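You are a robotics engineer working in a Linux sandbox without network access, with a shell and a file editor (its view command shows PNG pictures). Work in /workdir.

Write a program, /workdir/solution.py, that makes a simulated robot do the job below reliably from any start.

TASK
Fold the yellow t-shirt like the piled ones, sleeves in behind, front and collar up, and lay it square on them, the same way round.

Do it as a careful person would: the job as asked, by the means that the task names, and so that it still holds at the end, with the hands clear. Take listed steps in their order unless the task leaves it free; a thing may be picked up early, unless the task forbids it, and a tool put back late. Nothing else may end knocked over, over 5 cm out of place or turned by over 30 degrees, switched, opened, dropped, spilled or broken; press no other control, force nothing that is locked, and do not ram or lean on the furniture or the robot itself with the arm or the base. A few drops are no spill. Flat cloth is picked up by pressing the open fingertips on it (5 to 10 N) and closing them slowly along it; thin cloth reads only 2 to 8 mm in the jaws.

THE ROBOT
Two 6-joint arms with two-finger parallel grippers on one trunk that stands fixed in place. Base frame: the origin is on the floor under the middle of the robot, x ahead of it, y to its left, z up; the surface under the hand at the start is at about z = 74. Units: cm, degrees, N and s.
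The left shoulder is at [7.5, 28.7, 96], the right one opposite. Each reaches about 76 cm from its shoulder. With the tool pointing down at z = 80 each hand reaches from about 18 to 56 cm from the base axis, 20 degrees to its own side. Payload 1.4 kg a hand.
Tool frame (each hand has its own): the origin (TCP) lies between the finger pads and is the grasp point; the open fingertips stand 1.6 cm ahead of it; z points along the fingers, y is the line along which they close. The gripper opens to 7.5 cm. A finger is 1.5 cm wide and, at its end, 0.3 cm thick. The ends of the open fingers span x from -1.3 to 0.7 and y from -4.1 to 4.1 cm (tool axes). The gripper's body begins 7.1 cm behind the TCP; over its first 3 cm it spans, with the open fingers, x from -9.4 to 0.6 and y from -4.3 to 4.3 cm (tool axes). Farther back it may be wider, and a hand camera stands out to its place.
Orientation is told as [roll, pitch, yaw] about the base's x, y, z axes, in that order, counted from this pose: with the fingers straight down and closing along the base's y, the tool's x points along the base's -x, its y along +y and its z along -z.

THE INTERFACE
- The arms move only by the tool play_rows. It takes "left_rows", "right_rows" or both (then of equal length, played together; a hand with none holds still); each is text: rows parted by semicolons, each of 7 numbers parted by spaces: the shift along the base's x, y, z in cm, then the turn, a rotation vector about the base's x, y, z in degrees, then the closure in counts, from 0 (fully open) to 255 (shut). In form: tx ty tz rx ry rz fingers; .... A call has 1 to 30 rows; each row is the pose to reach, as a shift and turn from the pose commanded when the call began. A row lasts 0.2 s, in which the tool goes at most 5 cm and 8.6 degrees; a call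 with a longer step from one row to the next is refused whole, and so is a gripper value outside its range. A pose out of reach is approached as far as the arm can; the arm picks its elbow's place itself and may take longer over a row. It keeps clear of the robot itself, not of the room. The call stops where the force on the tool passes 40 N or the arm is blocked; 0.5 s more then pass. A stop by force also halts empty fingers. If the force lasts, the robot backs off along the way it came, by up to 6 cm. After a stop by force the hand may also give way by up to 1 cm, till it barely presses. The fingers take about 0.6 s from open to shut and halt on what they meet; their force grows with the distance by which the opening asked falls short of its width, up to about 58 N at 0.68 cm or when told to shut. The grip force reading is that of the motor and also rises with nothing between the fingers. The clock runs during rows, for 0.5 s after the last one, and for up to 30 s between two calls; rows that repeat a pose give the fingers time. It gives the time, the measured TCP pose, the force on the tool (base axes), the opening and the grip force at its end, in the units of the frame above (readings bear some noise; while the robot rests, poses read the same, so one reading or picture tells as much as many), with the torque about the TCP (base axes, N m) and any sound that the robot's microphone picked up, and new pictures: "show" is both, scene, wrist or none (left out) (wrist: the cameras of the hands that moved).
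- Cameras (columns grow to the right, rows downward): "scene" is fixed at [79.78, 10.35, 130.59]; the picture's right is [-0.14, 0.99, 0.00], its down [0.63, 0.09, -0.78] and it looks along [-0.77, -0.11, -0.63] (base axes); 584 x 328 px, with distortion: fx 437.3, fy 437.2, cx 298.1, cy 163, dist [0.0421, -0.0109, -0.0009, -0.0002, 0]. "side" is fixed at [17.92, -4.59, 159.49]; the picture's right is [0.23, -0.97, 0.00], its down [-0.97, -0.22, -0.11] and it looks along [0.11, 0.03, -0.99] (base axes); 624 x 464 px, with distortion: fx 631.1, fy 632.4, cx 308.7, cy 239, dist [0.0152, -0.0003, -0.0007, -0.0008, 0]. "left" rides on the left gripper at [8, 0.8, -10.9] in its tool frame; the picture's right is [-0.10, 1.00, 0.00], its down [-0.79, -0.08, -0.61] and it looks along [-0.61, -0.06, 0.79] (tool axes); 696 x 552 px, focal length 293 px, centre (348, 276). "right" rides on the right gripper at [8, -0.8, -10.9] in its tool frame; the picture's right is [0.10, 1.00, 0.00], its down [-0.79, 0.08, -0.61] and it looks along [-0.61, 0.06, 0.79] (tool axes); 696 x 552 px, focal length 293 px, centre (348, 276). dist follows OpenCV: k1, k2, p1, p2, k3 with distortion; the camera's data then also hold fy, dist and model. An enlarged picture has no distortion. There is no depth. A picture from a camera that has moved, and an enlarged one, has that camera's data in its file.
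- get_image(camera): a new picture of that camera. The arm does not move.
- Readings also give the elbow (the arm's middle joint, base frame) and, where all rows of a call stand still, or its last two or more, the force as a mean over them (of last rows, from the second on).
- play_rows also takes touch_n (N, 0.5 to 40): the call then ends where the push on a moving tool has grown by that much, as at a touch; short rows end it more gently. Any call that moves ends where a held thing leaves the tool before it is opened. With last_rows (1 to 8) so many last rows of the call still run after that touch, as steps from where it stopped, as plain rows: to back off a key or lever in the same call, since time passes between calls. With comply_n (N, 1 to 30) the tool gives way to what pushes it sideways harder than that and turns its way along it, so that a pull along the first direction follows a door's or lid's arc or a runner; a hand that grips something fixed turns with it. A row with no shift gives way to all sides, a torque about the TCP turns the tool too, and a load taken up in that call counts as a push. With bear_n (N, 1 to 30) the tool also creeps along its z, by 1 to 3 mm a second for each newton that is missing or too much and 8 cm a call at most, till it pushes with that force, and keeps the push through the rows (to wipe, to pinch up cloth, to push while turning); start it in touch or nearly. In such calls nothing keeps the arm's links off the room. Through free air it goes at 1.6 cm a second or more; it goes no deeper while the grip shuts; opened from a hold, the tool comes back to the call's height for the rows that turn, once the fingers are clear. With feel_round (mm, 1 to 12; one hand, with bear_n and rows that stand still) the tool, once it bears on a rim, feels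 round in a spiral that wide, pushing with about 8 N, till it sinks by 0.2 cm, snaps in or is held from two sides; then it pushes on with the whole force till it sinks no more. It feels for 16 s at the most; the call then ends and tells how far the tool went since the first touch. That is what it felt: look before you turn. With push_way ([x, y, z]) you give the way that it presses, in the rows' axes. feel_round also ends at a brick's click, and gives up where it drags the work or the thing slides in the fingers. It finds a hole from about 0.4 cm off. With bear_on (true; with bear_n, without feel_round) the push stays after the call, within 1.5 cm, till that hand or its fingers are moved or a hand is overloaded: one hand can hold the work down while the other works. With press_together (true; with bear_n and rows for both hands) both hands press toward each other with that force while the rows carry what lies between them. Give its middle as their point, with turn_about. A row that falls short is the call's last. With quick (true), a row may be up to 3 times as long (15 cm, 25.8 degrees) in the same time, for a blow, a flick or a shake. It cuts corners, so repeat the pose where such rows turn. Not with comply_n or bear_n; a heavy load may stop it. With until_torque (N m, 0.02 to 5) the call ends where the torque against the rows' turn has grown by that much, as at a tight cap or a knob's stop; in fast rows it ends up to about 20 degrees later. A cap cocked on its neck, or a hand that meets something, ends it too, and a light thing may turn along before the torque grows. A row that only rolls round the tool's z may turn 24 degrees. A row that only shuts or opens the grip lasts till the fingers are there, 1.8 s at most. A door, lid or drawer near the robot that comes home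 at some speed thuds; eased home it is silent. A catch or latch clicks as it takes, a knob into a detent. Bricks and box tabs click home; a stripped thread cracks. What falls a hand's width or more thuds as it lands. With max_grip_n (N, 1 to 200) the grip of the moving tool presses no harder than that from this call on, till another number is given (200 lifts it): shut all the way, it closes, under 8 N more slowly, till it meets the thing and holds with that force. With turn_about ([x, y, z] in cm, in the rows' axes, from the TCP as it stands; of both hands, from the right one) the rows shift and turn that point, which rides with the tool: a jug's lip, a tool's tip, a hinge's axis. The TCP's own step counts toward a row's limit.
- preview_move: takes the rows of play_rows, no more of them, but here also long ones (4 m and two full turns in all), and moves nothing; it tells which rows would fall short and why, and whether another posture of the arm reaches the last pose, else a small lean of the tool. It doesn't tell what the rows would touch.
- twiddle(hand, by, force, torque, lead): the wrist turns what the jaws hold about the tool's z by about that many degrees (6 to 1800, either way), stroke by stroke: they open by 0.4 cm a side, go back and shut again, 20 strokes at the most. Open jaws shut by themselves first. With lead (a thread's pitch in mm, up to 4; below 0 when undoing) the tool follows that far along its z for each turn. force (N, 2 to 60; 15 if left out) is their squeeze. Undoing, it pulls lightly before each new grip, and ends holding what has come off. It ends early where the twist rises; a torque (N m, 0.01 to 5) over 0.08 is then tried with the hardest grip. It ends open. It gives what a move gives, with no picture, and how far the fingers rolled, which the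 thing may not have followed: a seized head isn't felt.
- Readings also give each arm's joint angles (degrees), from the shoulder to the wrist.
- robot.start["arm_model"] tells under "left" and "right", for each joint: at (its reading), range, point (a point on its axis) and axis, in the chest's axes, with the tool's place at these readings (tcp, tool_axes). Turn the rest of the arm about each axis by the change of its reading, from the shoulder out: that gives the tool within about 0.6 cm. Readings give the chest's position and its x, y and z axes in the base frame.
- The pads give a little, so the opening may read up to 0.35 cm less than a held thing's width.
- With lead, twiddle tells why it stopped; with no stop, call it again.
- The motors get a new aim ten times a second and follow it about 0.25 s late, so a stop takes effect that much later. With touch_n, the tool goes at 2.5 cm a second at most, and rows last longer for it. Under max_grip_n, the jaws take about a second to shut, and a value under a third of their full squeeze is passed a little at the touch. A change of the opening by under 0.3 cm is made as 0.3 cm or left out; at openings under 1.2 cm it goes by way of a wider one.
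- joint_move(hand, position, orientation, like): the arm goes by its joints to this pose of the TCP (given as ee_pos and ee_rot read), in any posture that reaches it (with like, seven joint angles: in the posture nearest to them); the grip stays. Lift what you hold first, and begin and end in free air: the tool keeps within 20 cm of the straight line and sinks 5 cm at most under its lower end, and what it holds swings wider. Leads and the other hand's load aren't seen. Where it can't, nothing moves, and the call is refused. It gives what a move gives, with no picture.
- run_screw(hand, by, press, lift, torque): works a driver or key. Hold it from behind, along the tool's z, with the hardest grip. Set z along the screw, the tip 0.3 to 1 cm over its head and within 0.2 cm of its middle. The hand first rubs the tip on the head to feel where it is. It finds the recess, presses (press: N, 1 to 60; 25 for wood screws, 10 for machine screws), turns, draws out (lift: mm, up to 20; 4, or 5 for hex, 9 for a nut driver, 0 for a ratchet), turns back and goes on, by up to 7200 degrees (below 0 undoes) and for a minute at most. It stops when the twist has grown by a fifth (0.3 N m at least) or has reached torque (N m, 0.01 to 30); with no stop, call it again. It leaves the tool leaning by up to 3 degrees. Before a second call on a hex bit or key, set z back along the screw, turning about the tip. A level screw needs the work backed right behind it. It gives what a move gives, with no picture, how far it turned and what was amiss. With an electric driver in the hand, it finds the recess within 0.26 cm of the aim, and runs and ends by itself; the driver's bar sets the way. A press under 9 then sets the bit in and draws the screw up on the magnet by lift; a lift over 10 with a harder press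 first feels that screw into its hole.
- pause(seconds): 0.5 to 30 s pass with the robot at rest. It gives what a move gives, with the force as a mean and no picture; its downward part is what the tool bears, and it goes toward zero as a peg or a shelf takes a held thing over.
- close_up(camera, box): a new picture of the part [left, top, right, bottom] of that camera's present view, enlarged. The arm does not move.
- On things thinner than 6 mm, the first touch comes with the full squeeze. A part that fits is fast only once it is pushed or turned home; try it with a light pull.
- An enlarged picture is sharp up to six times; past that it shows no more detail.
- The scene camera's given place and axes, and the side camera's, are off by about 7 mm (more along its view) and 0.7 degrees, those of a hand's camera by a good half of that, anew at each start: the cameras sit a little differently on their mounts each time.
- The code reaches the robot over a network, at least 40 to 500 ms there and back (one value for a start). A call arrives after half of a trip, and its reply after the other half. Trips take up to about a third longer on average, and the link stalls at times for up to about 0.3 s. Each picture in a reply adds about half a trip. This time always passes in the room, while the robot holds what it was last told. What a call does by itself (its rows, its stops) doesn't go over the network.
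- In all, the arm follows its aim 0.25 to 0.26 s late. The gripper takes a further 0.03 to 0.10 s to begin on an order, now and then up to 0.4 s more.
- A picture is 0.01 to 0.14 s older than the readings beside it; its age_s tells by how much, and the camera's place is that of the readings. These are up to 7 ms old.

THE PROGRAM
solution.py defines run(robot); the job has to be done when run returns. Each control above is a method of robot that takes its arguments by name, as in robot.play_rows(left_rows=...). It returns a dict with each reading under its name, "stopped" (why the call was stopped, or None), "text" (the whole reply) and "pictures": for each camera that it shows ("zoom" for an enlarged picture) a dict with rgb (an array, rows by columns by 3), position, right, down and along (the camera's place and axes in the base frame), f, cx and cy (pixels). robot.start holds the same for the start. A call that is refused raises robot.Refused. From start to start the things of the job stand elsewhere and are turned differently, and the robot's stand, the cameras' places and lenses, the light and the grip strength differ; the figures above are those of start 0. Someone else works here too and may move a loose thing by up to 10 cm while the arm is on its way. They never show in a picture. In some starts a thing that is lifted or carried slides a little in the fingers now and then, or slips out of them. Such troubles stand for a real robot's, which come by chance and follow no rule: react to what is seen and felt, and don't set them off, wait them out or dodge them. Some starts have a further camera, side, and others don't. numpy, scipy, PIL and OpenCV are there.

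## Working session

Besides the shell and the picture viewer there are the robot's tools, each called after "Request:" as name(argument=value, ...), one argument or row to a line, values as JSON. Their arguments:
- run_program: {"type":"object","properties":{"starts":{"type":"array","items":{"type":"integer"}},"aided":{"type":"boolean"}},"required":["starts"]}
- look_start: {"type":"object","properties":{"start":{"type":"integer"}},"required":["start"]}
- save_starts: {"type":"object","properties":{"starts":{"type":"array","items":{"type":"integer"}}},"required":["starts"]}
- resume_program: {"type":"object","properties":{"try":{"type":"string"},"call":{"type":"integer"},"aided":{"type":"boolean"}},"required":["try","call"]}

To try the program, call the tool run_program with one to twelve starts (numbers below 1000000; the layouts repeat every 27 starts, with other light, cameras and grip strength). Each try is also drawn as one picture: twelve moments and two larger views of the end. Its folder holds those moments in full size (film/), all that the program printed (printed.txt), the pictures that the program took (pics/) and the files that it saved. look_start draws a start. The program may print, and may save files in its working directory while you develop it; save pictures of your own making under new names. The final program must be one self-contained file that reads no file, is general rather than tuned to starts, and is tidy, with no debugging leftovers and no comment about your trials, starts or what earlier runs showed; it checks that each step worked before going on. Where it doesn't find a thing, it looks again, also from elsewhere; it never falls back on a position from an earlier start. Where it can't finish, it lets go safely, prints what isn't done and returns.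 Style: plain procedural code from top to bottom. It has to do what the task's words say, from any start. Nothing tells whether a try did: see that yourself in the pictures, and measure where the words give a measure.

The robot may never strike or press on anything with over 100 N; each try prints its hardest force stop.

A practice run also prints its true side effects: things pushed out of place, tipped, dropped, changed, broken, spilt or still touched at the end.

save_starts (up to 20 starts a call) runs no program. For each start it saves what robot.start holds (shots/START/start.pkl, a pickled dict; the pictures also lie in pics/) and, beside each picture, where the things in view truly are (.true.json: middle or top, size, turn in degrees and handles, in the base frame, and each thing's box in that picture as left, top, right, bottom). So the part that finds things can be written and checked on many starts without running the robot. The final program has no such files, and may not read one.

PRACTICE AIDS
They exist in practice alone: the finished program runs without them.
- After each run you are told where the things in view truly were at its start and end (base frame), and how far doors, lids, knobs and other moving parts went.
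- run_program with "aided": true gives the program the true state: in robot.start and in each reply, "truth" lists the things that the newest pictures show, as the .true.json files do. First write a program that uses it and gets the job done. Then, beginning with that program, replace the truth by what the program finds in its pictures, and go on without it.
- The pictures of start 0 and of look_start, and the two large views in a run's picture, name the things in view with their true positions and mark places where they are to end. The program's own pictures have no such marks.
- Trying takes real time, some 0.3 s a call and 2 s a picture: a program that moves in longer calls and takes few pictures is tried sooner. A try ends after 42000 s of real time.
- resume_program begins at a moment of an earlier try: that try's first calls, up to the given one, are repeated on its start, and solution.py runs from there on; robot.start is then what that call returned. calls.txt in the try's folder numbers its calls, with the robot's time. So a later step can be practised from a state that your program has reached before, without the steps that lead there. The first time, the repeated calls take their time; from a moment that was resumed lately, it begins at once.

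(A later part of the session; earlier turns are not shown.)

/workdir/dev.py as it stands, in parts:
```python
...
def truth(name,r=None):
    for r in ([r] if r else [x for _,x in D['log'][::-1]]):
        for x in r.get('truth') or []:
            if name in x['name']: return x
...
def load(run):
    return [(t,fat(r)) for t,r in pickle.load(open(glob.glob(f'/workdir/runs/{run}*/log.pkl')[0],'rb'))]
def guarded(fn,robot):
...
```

View /workdir/v.png

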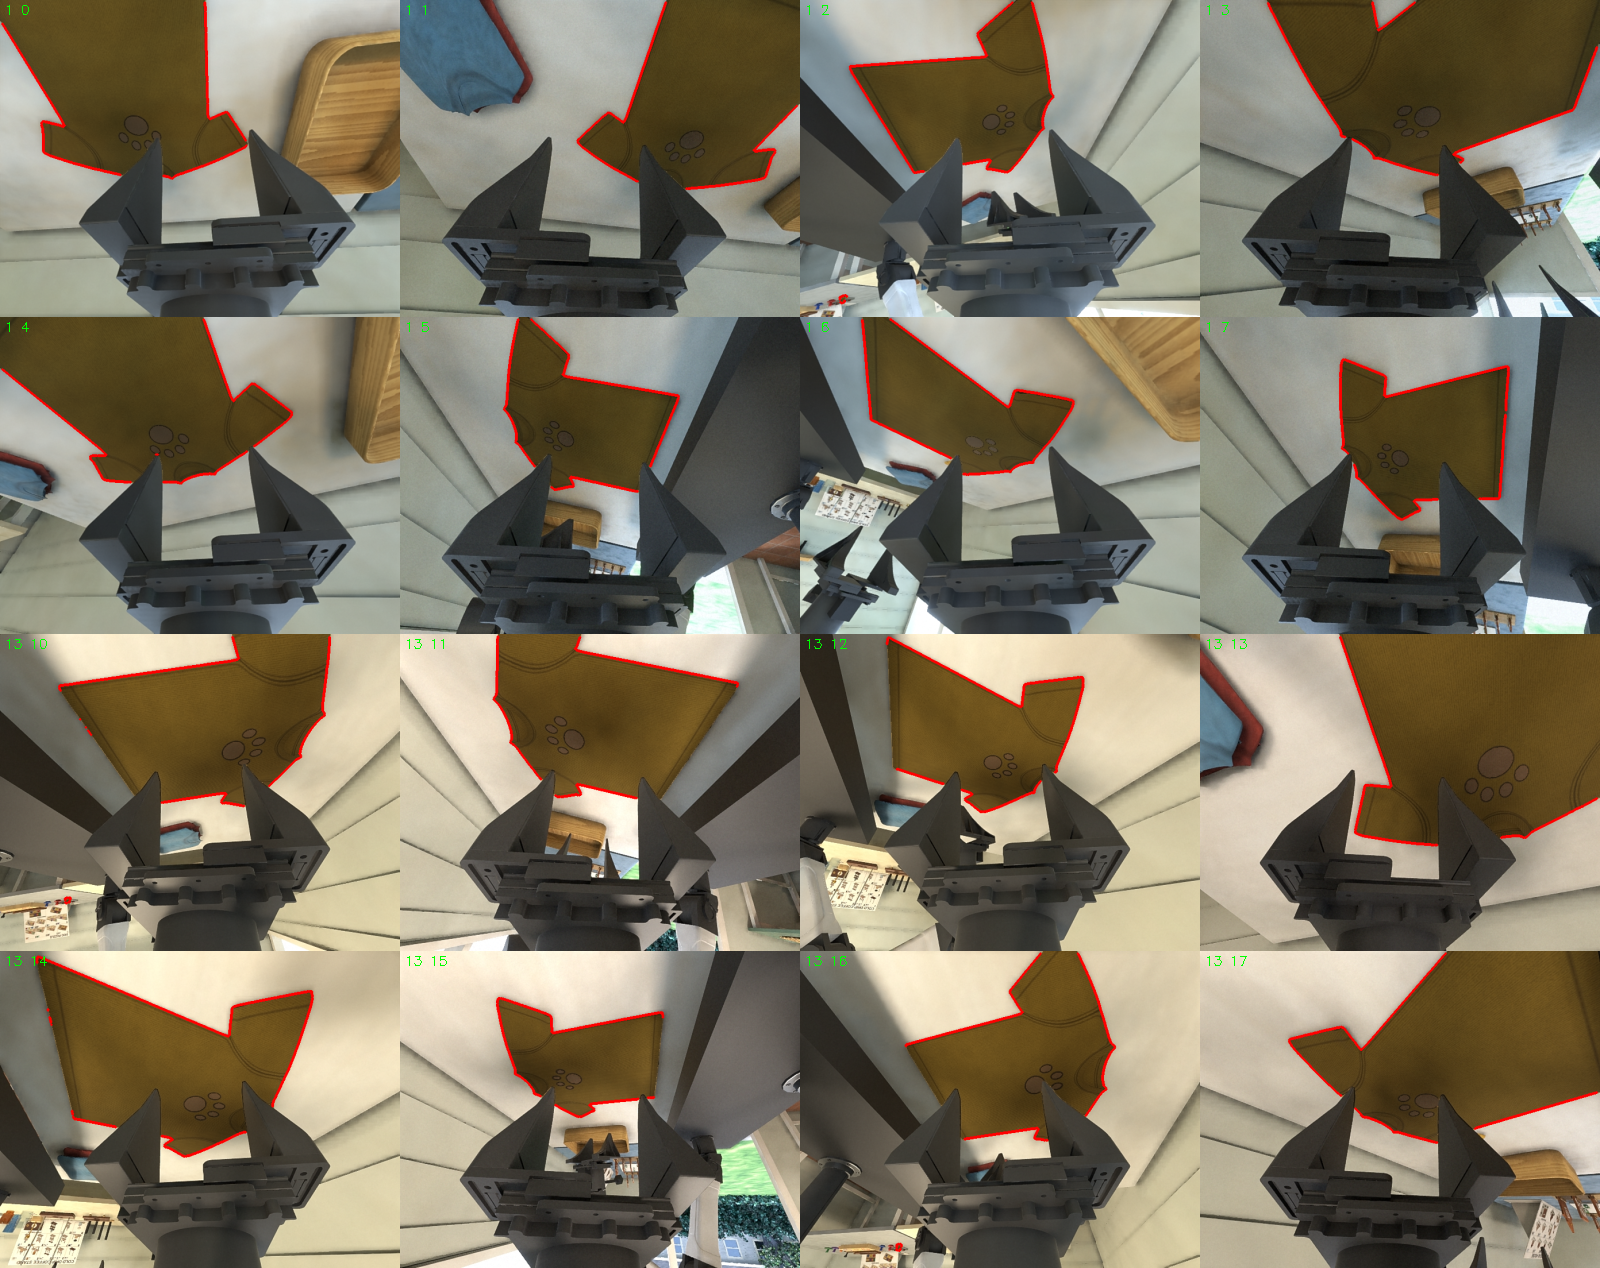

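```bash
cd /workdir; sed -i "s#glob.glob(f'/workdir/runs/{run}\*/log.pkl')\[0\]#f'/workdir/runs/{run}/log.pkl'#" dev.py; python3 sheet.py 4 440 6:17,71,99 lift,hang,laid,after scene; python3 - <<'E'
from dev import *
for s in (17,71,99):
    for t,r in load(f'006_start{s}'):
        if t in('hang','laid','lay') and 'scene' in r['pictures']:
            T=truth('yellow',r); print(s,t,T and {k:T[k] for k in ('own_corners','neck','top_z')})
E
```

```text
17 hang {'own_corners': [[26.7, 13.9, 111.8], [26.7, -11.7, 112.3], [24.8, -13.6, 88.6], [25.7, 15.7, 90.5]], 'neck': [28.7, 2.8, 83.3], 'top_z': 117.0}
17 laid {'own_corners': [[61.9, 14.2, 74.5], [62.0, -12.3, 74.4], [42.4, -15.4, 74.1], [45.3, 21.8, 74.1]], 'neck': [37.2, 2.2, 74.6], 'top_z': 78.0}
71 hang {'own_corners': [[27.5, 13.7, 112.1], [27.2, -12.0, 112.2], [26.3, -14.5, 86.8], [25.8, 16.1, 89.4]], 'neck': [27.3, 3.8, 82.2], 'top_z': 116.7}
71 laid {'own_corners': [[62.9, 14.0, 74.4], [62.5, -12.6, 74.4], [41.5, -17.2, 74.1], [45.0, 18.7, 74.1]], 'neck': [35.9, 3.5, 75.0], 'top_z': 77.6}
99 hang {'own_corners': [[25.3, 12.8, 112.1], [26.1, -11.9, 111.9], [27.1, -15.7, 90.6], [26.0, 15.5, 91.2]], 'neck': [27.4, 1.7, 84.7], 'top_z': 116.9}
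99 laid {'own_corners': [[60.2, 13.5, 74.4], [60.7, -11.7, 74.8], [43.5, -13.7, 74.3], [46.3, 20.0, 74.2]], 'neck': [37.5, 1.5, 75.1], 'top_z': 78.3}
```

View /workdir/v.png

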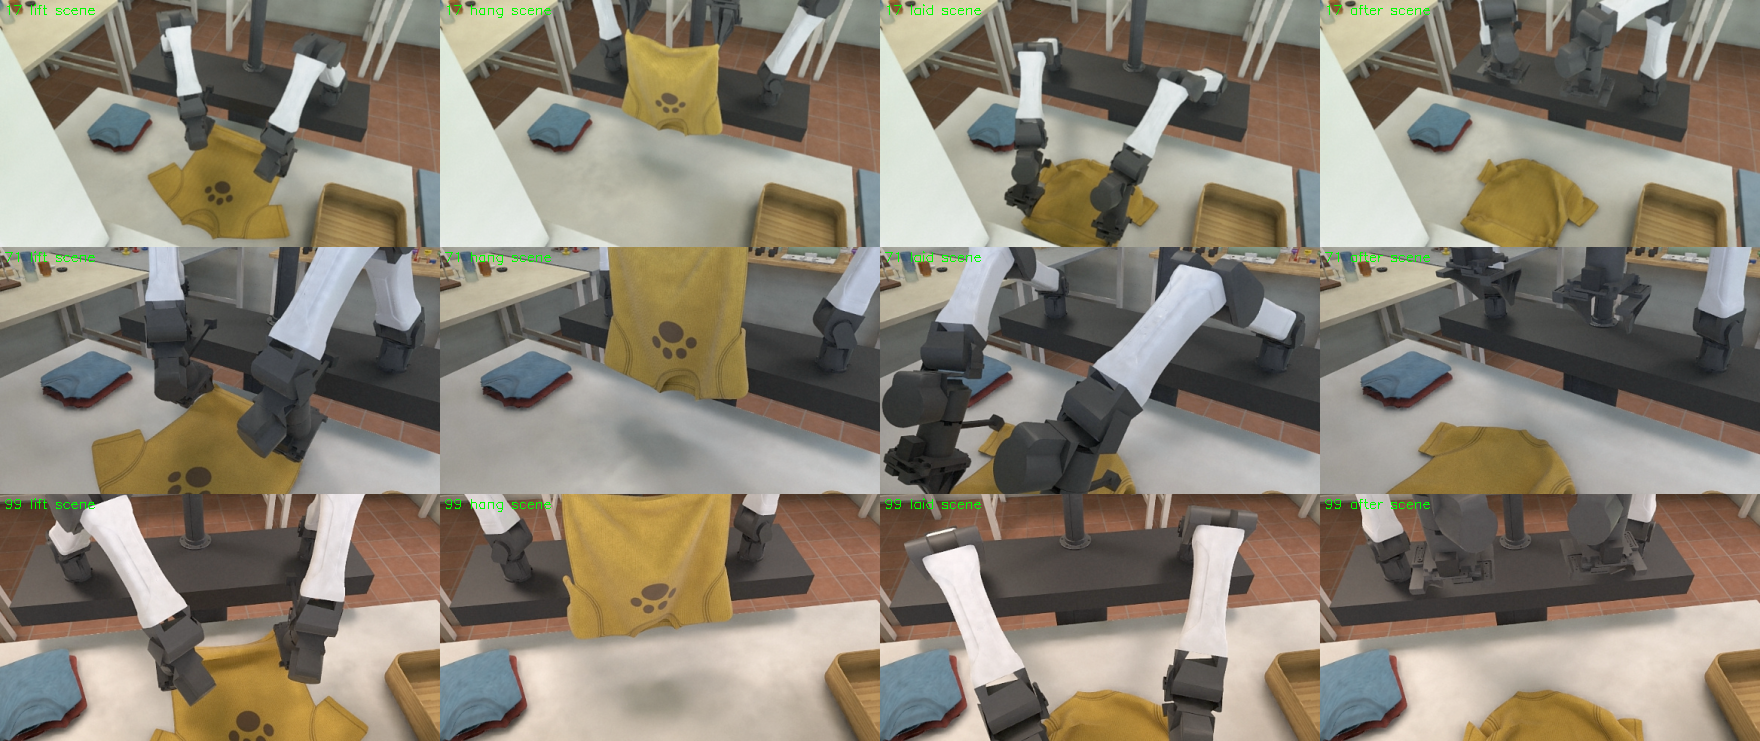

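```bash
cd /workdir; python3 sheet.py 3 600 6:17,71 closed,lift,hang,lay,after left,side 0,0,1,1; python3 sheet.py 3 600 6:17 close,lift,hang,lay,open,after left,side 0,0,1,1
```

```text
(no output)
```

View /workdir/v.png

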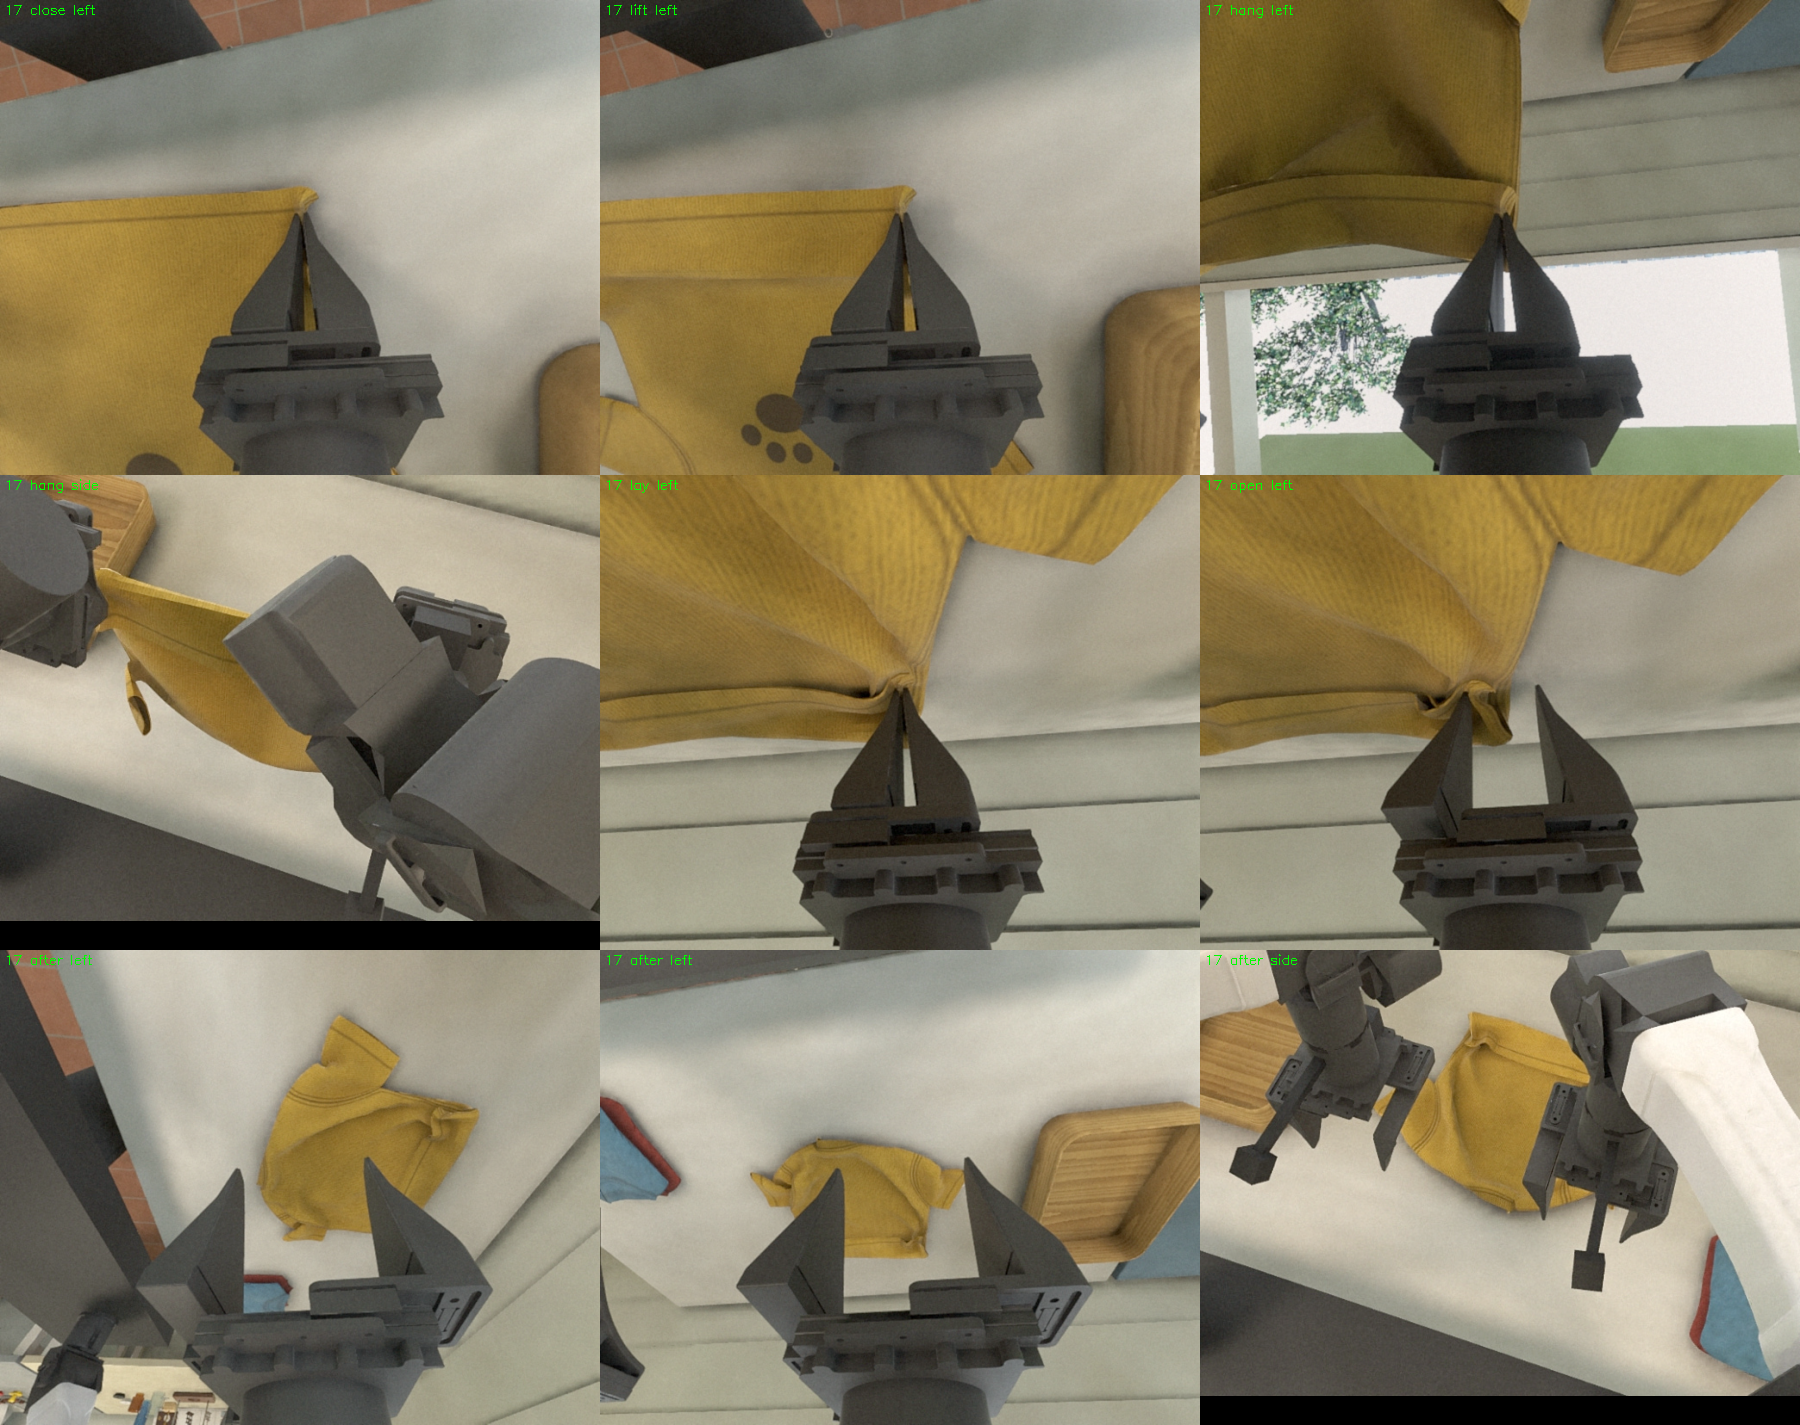

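View /workdir/runs/006_start17/film.png

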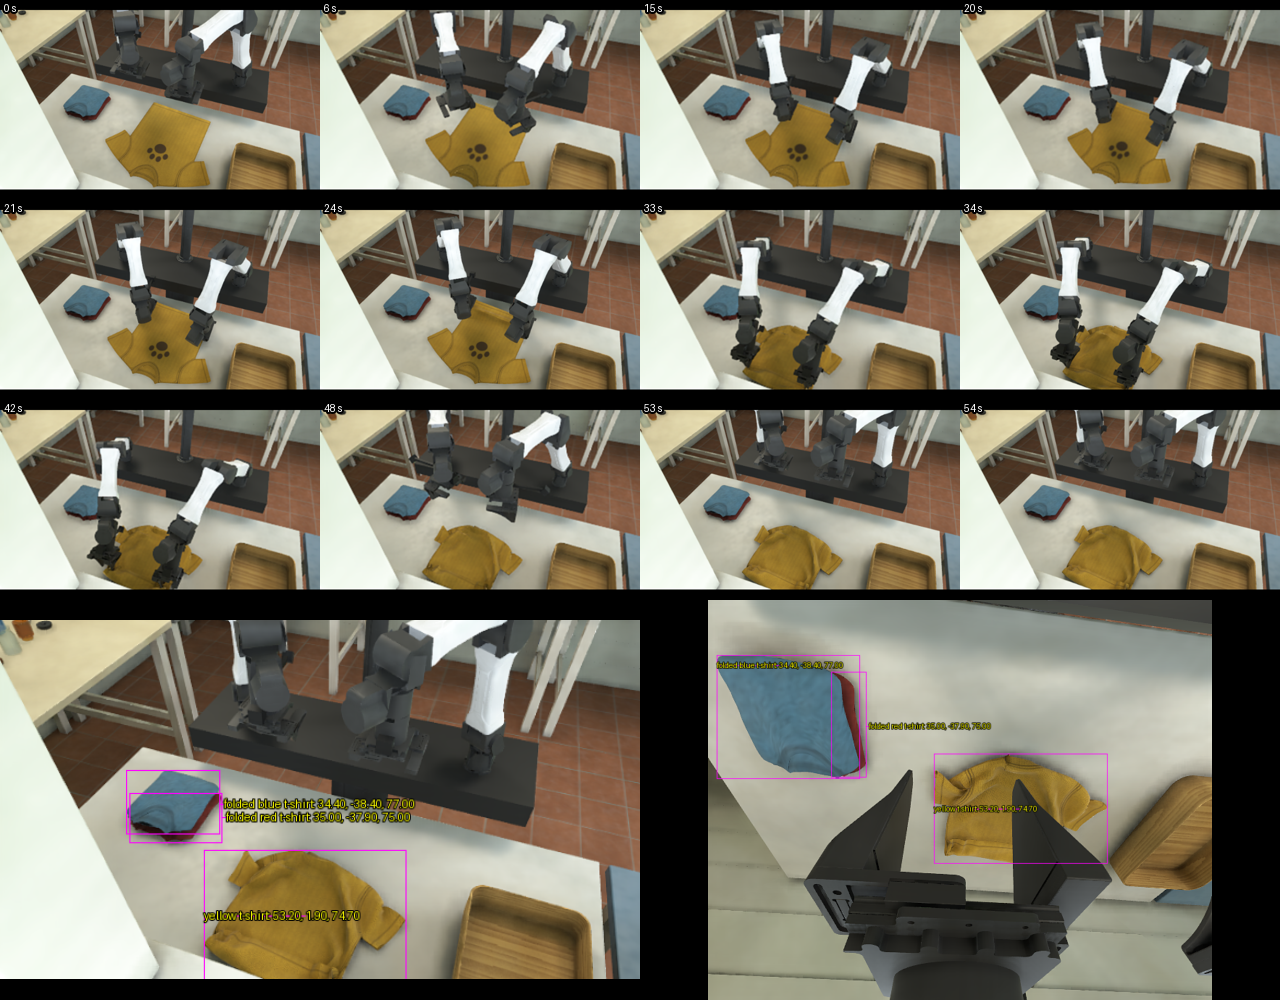

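```bash
cd /workdir; python3 sheet.py 4 400 6:22,49,103,18,76 hover,close left,right .2,.2,.8,.65; for s in 22 49 103 18 76 45 44; do echo == $s; grep -A2 -E "\[(bear|close)\]" runs/006_start$s/trace.txt | cut -c1-130; done
```

```text
== 22
#14 [bear] play_rows n=3 t=16.8 real=93
    l tip=[26.56 17.18 74.43] rot=[-1.7, 21.9, 5.2] F=[0.1, 0.14, 1.86] gap=2.04 g=0.1
    r tip=[ 30.9  -12.23  74.58] rot=[2.7, 25.1, 8.7] F=[-1.51, -1.62, 2.86] gap=2.0 g=0.0
#15 [close] play_rows n=4 t=19.3 real=221
    l tip=[25.79 16.82 74.19] rot=[-2.4, 24.5, 5.7] F=[0.71, -0.01, 6.78] gap=0.0 g=39.4
    r tip=[ 30.61 -12.07  74.51] rot=[3.3, 26.3, 8.4] F=[-0.36, -0.25, 6.83] gap=0.0 g=44.6
== 49
#14 [bear] play_rows n=3 t=18.2 real=94
    l tip=[27.31 16.79 74.27] rot=[-3.4, 22.0, 4.9] F=[-0.84, 0.59, 2.34] gap=2.53 g=0.1
    r tip=[ 31.32 -11.48  74.42] rot=[3.1, 25.5, 9.2] F=[-1.0, -1.25, 2.81] gap=2.46 g=0.1
#15 [close] play_rows n=3 t=24.6 real=367
    l tip=[26.79 16.46 74.19] rot=[-4.4, 23.9, 5.4] F=[0.25, 0.4, 8.69] gap=0.0 g=2.3
    r tip=[ 30.78 -11.33  74.33] rot=[3.9, 27.1, 8.9] F=[-0.05, -0.27, 8.82] gap=0.0 g=2.3
== 103
#14 [bear] play_rows n=3 t=17.1 real=73
    l tip=[26.93 17.48 74.39] rot=[-3.6, 23.8, 4.6] F=[-1.33, 0.51, 1.85] gap=3.0 g=0.1
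    r tip=[ 31.47 -11.7   74.43] rot=[2.5, 25.4, 8.4] F=[-1.83, -1.16, 1.68] gap=3.0 g=0.0
#15 [close] play_rows n=5 t=20.6 real=223
    l tip=[26.2  17.13 74.27] rot=[-4.5, 26.3, 4.9] F=[0.1, 0.2, 7.98] gap=0.0 g=44.7
    r tip=[ 30.74 -11.53  74.02] rot=[3.2, 27.5, 8.0] F=[-1.02, -0.63, 7.48] gap=0.0 g=44.5
== 18
#15 [bear] play_rows n=3 t=17.1 real=114
    l tip=[23.29 19.08 74.6 ] rot=[0.9, 28.7, 1.6] F=[0.12, 0.99, 4.2] gap=1.9 g=0.1
    r tip=[24.56 -8.01 74.55] rot=[3.2, 21.9, 8.0] F=[-1.75, -1.6, 4.27] gap=1.88 g=0.1
#16 [close] play_rows n=4 t=23.7 real=403
    l tip=[22.62 18.85 74.56] rot=[0.5, 30.8, 2.3] F=[1.34, 0.16, 8.07] gap=0.0 g=43.7
    r tip=[24.   -7.86 74.54] rot=[3.9, 23.8, 7.6] F=[1.84, 0.21, 8.59] gap=0.16 g=57.0
== 76
#14 [bear] play_rows n=3 t=19.9 real=77
    l tip=[27.53 16.79 74.29] rot=[-3.6, 22.5, 5.2] F=[-1.43, 0.91, 1.69] gap=3.0 g=0.1
    r tip=[ 31.17 -11.13  74.24] rot=[2.8, 25.8, 8.6] F=[-3.03, -1.58, 1.95] gap=3.01 g=0.0
#15 [close] play_rows n=5 t=27.4 real=424
    l tip=[26.71 16.26 74.09] rot=[-5.0, 25.4, 5.5] F=[0.6, 0.54, 8.8] gap=0.0 g=34.7
    r tip=[ 30.33 -10.91  74.06] rot=[4.0, 28.3, 8.2] F=[0.09, -0.48, 8.34] gap=0.16 g=58.0
== 45
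#15 [bear] play_rows n=3 t=17.3 real=142
    l tip=[23.05 18.38 74.75] rot=[1.4, 29.2, 2.2] F=[-0.43, 1.32, 5.26] gap=2.91 g=0.1
    r tip=[24.25 -7.48 74.55] rot=[3.3, 22.5, 7.4] F=[-0.44, -1.33, 5.8] gap=2.94 g=0.1
#16 [close] play_rows n=5 t=19.1 real=230
    l tip=[22.68 18.13 74.75] rot=[0.8, 30.3, 2.7] F=[0.74, -0.03, 8.86] gap=0.13 g=57.2
    r tip=[23.99 -7.23 74.54] rot=[4.0, 23.3, 7.3] F=[0.09, -0.19, 8.18] gap=0.27 g=57.3
== 44
#14 [bear] play_rows n=3 t=16.2 real=98
    l tip=[25.5  17.56 74.69] rot=[0.4, 24.1, -6.8] F=[-0.39, 1.36, 3.96] gap=2.9 g=0.1
    r tip=[23.32 -4.1  74.54] rot=[-0.1, 26.0, -9.1] F=[-0.9, -1.51, 5.37] gap=2.9 g=0.0
#15 [close] play_rows n=5 t=18.6 real=225
    l tip=[24.79 17.26 74.65] rot=[-0.7, 26.2, -6.6] F=[-0.49, 0.07, 8.53] gap=0.32 g=52.2
    r tip=[23.   -3.77 74.47] rot=[0.1, 27.5, -9.9] F=[0.49, -0.31, 8.3] gap=0.23 g=52.2
```

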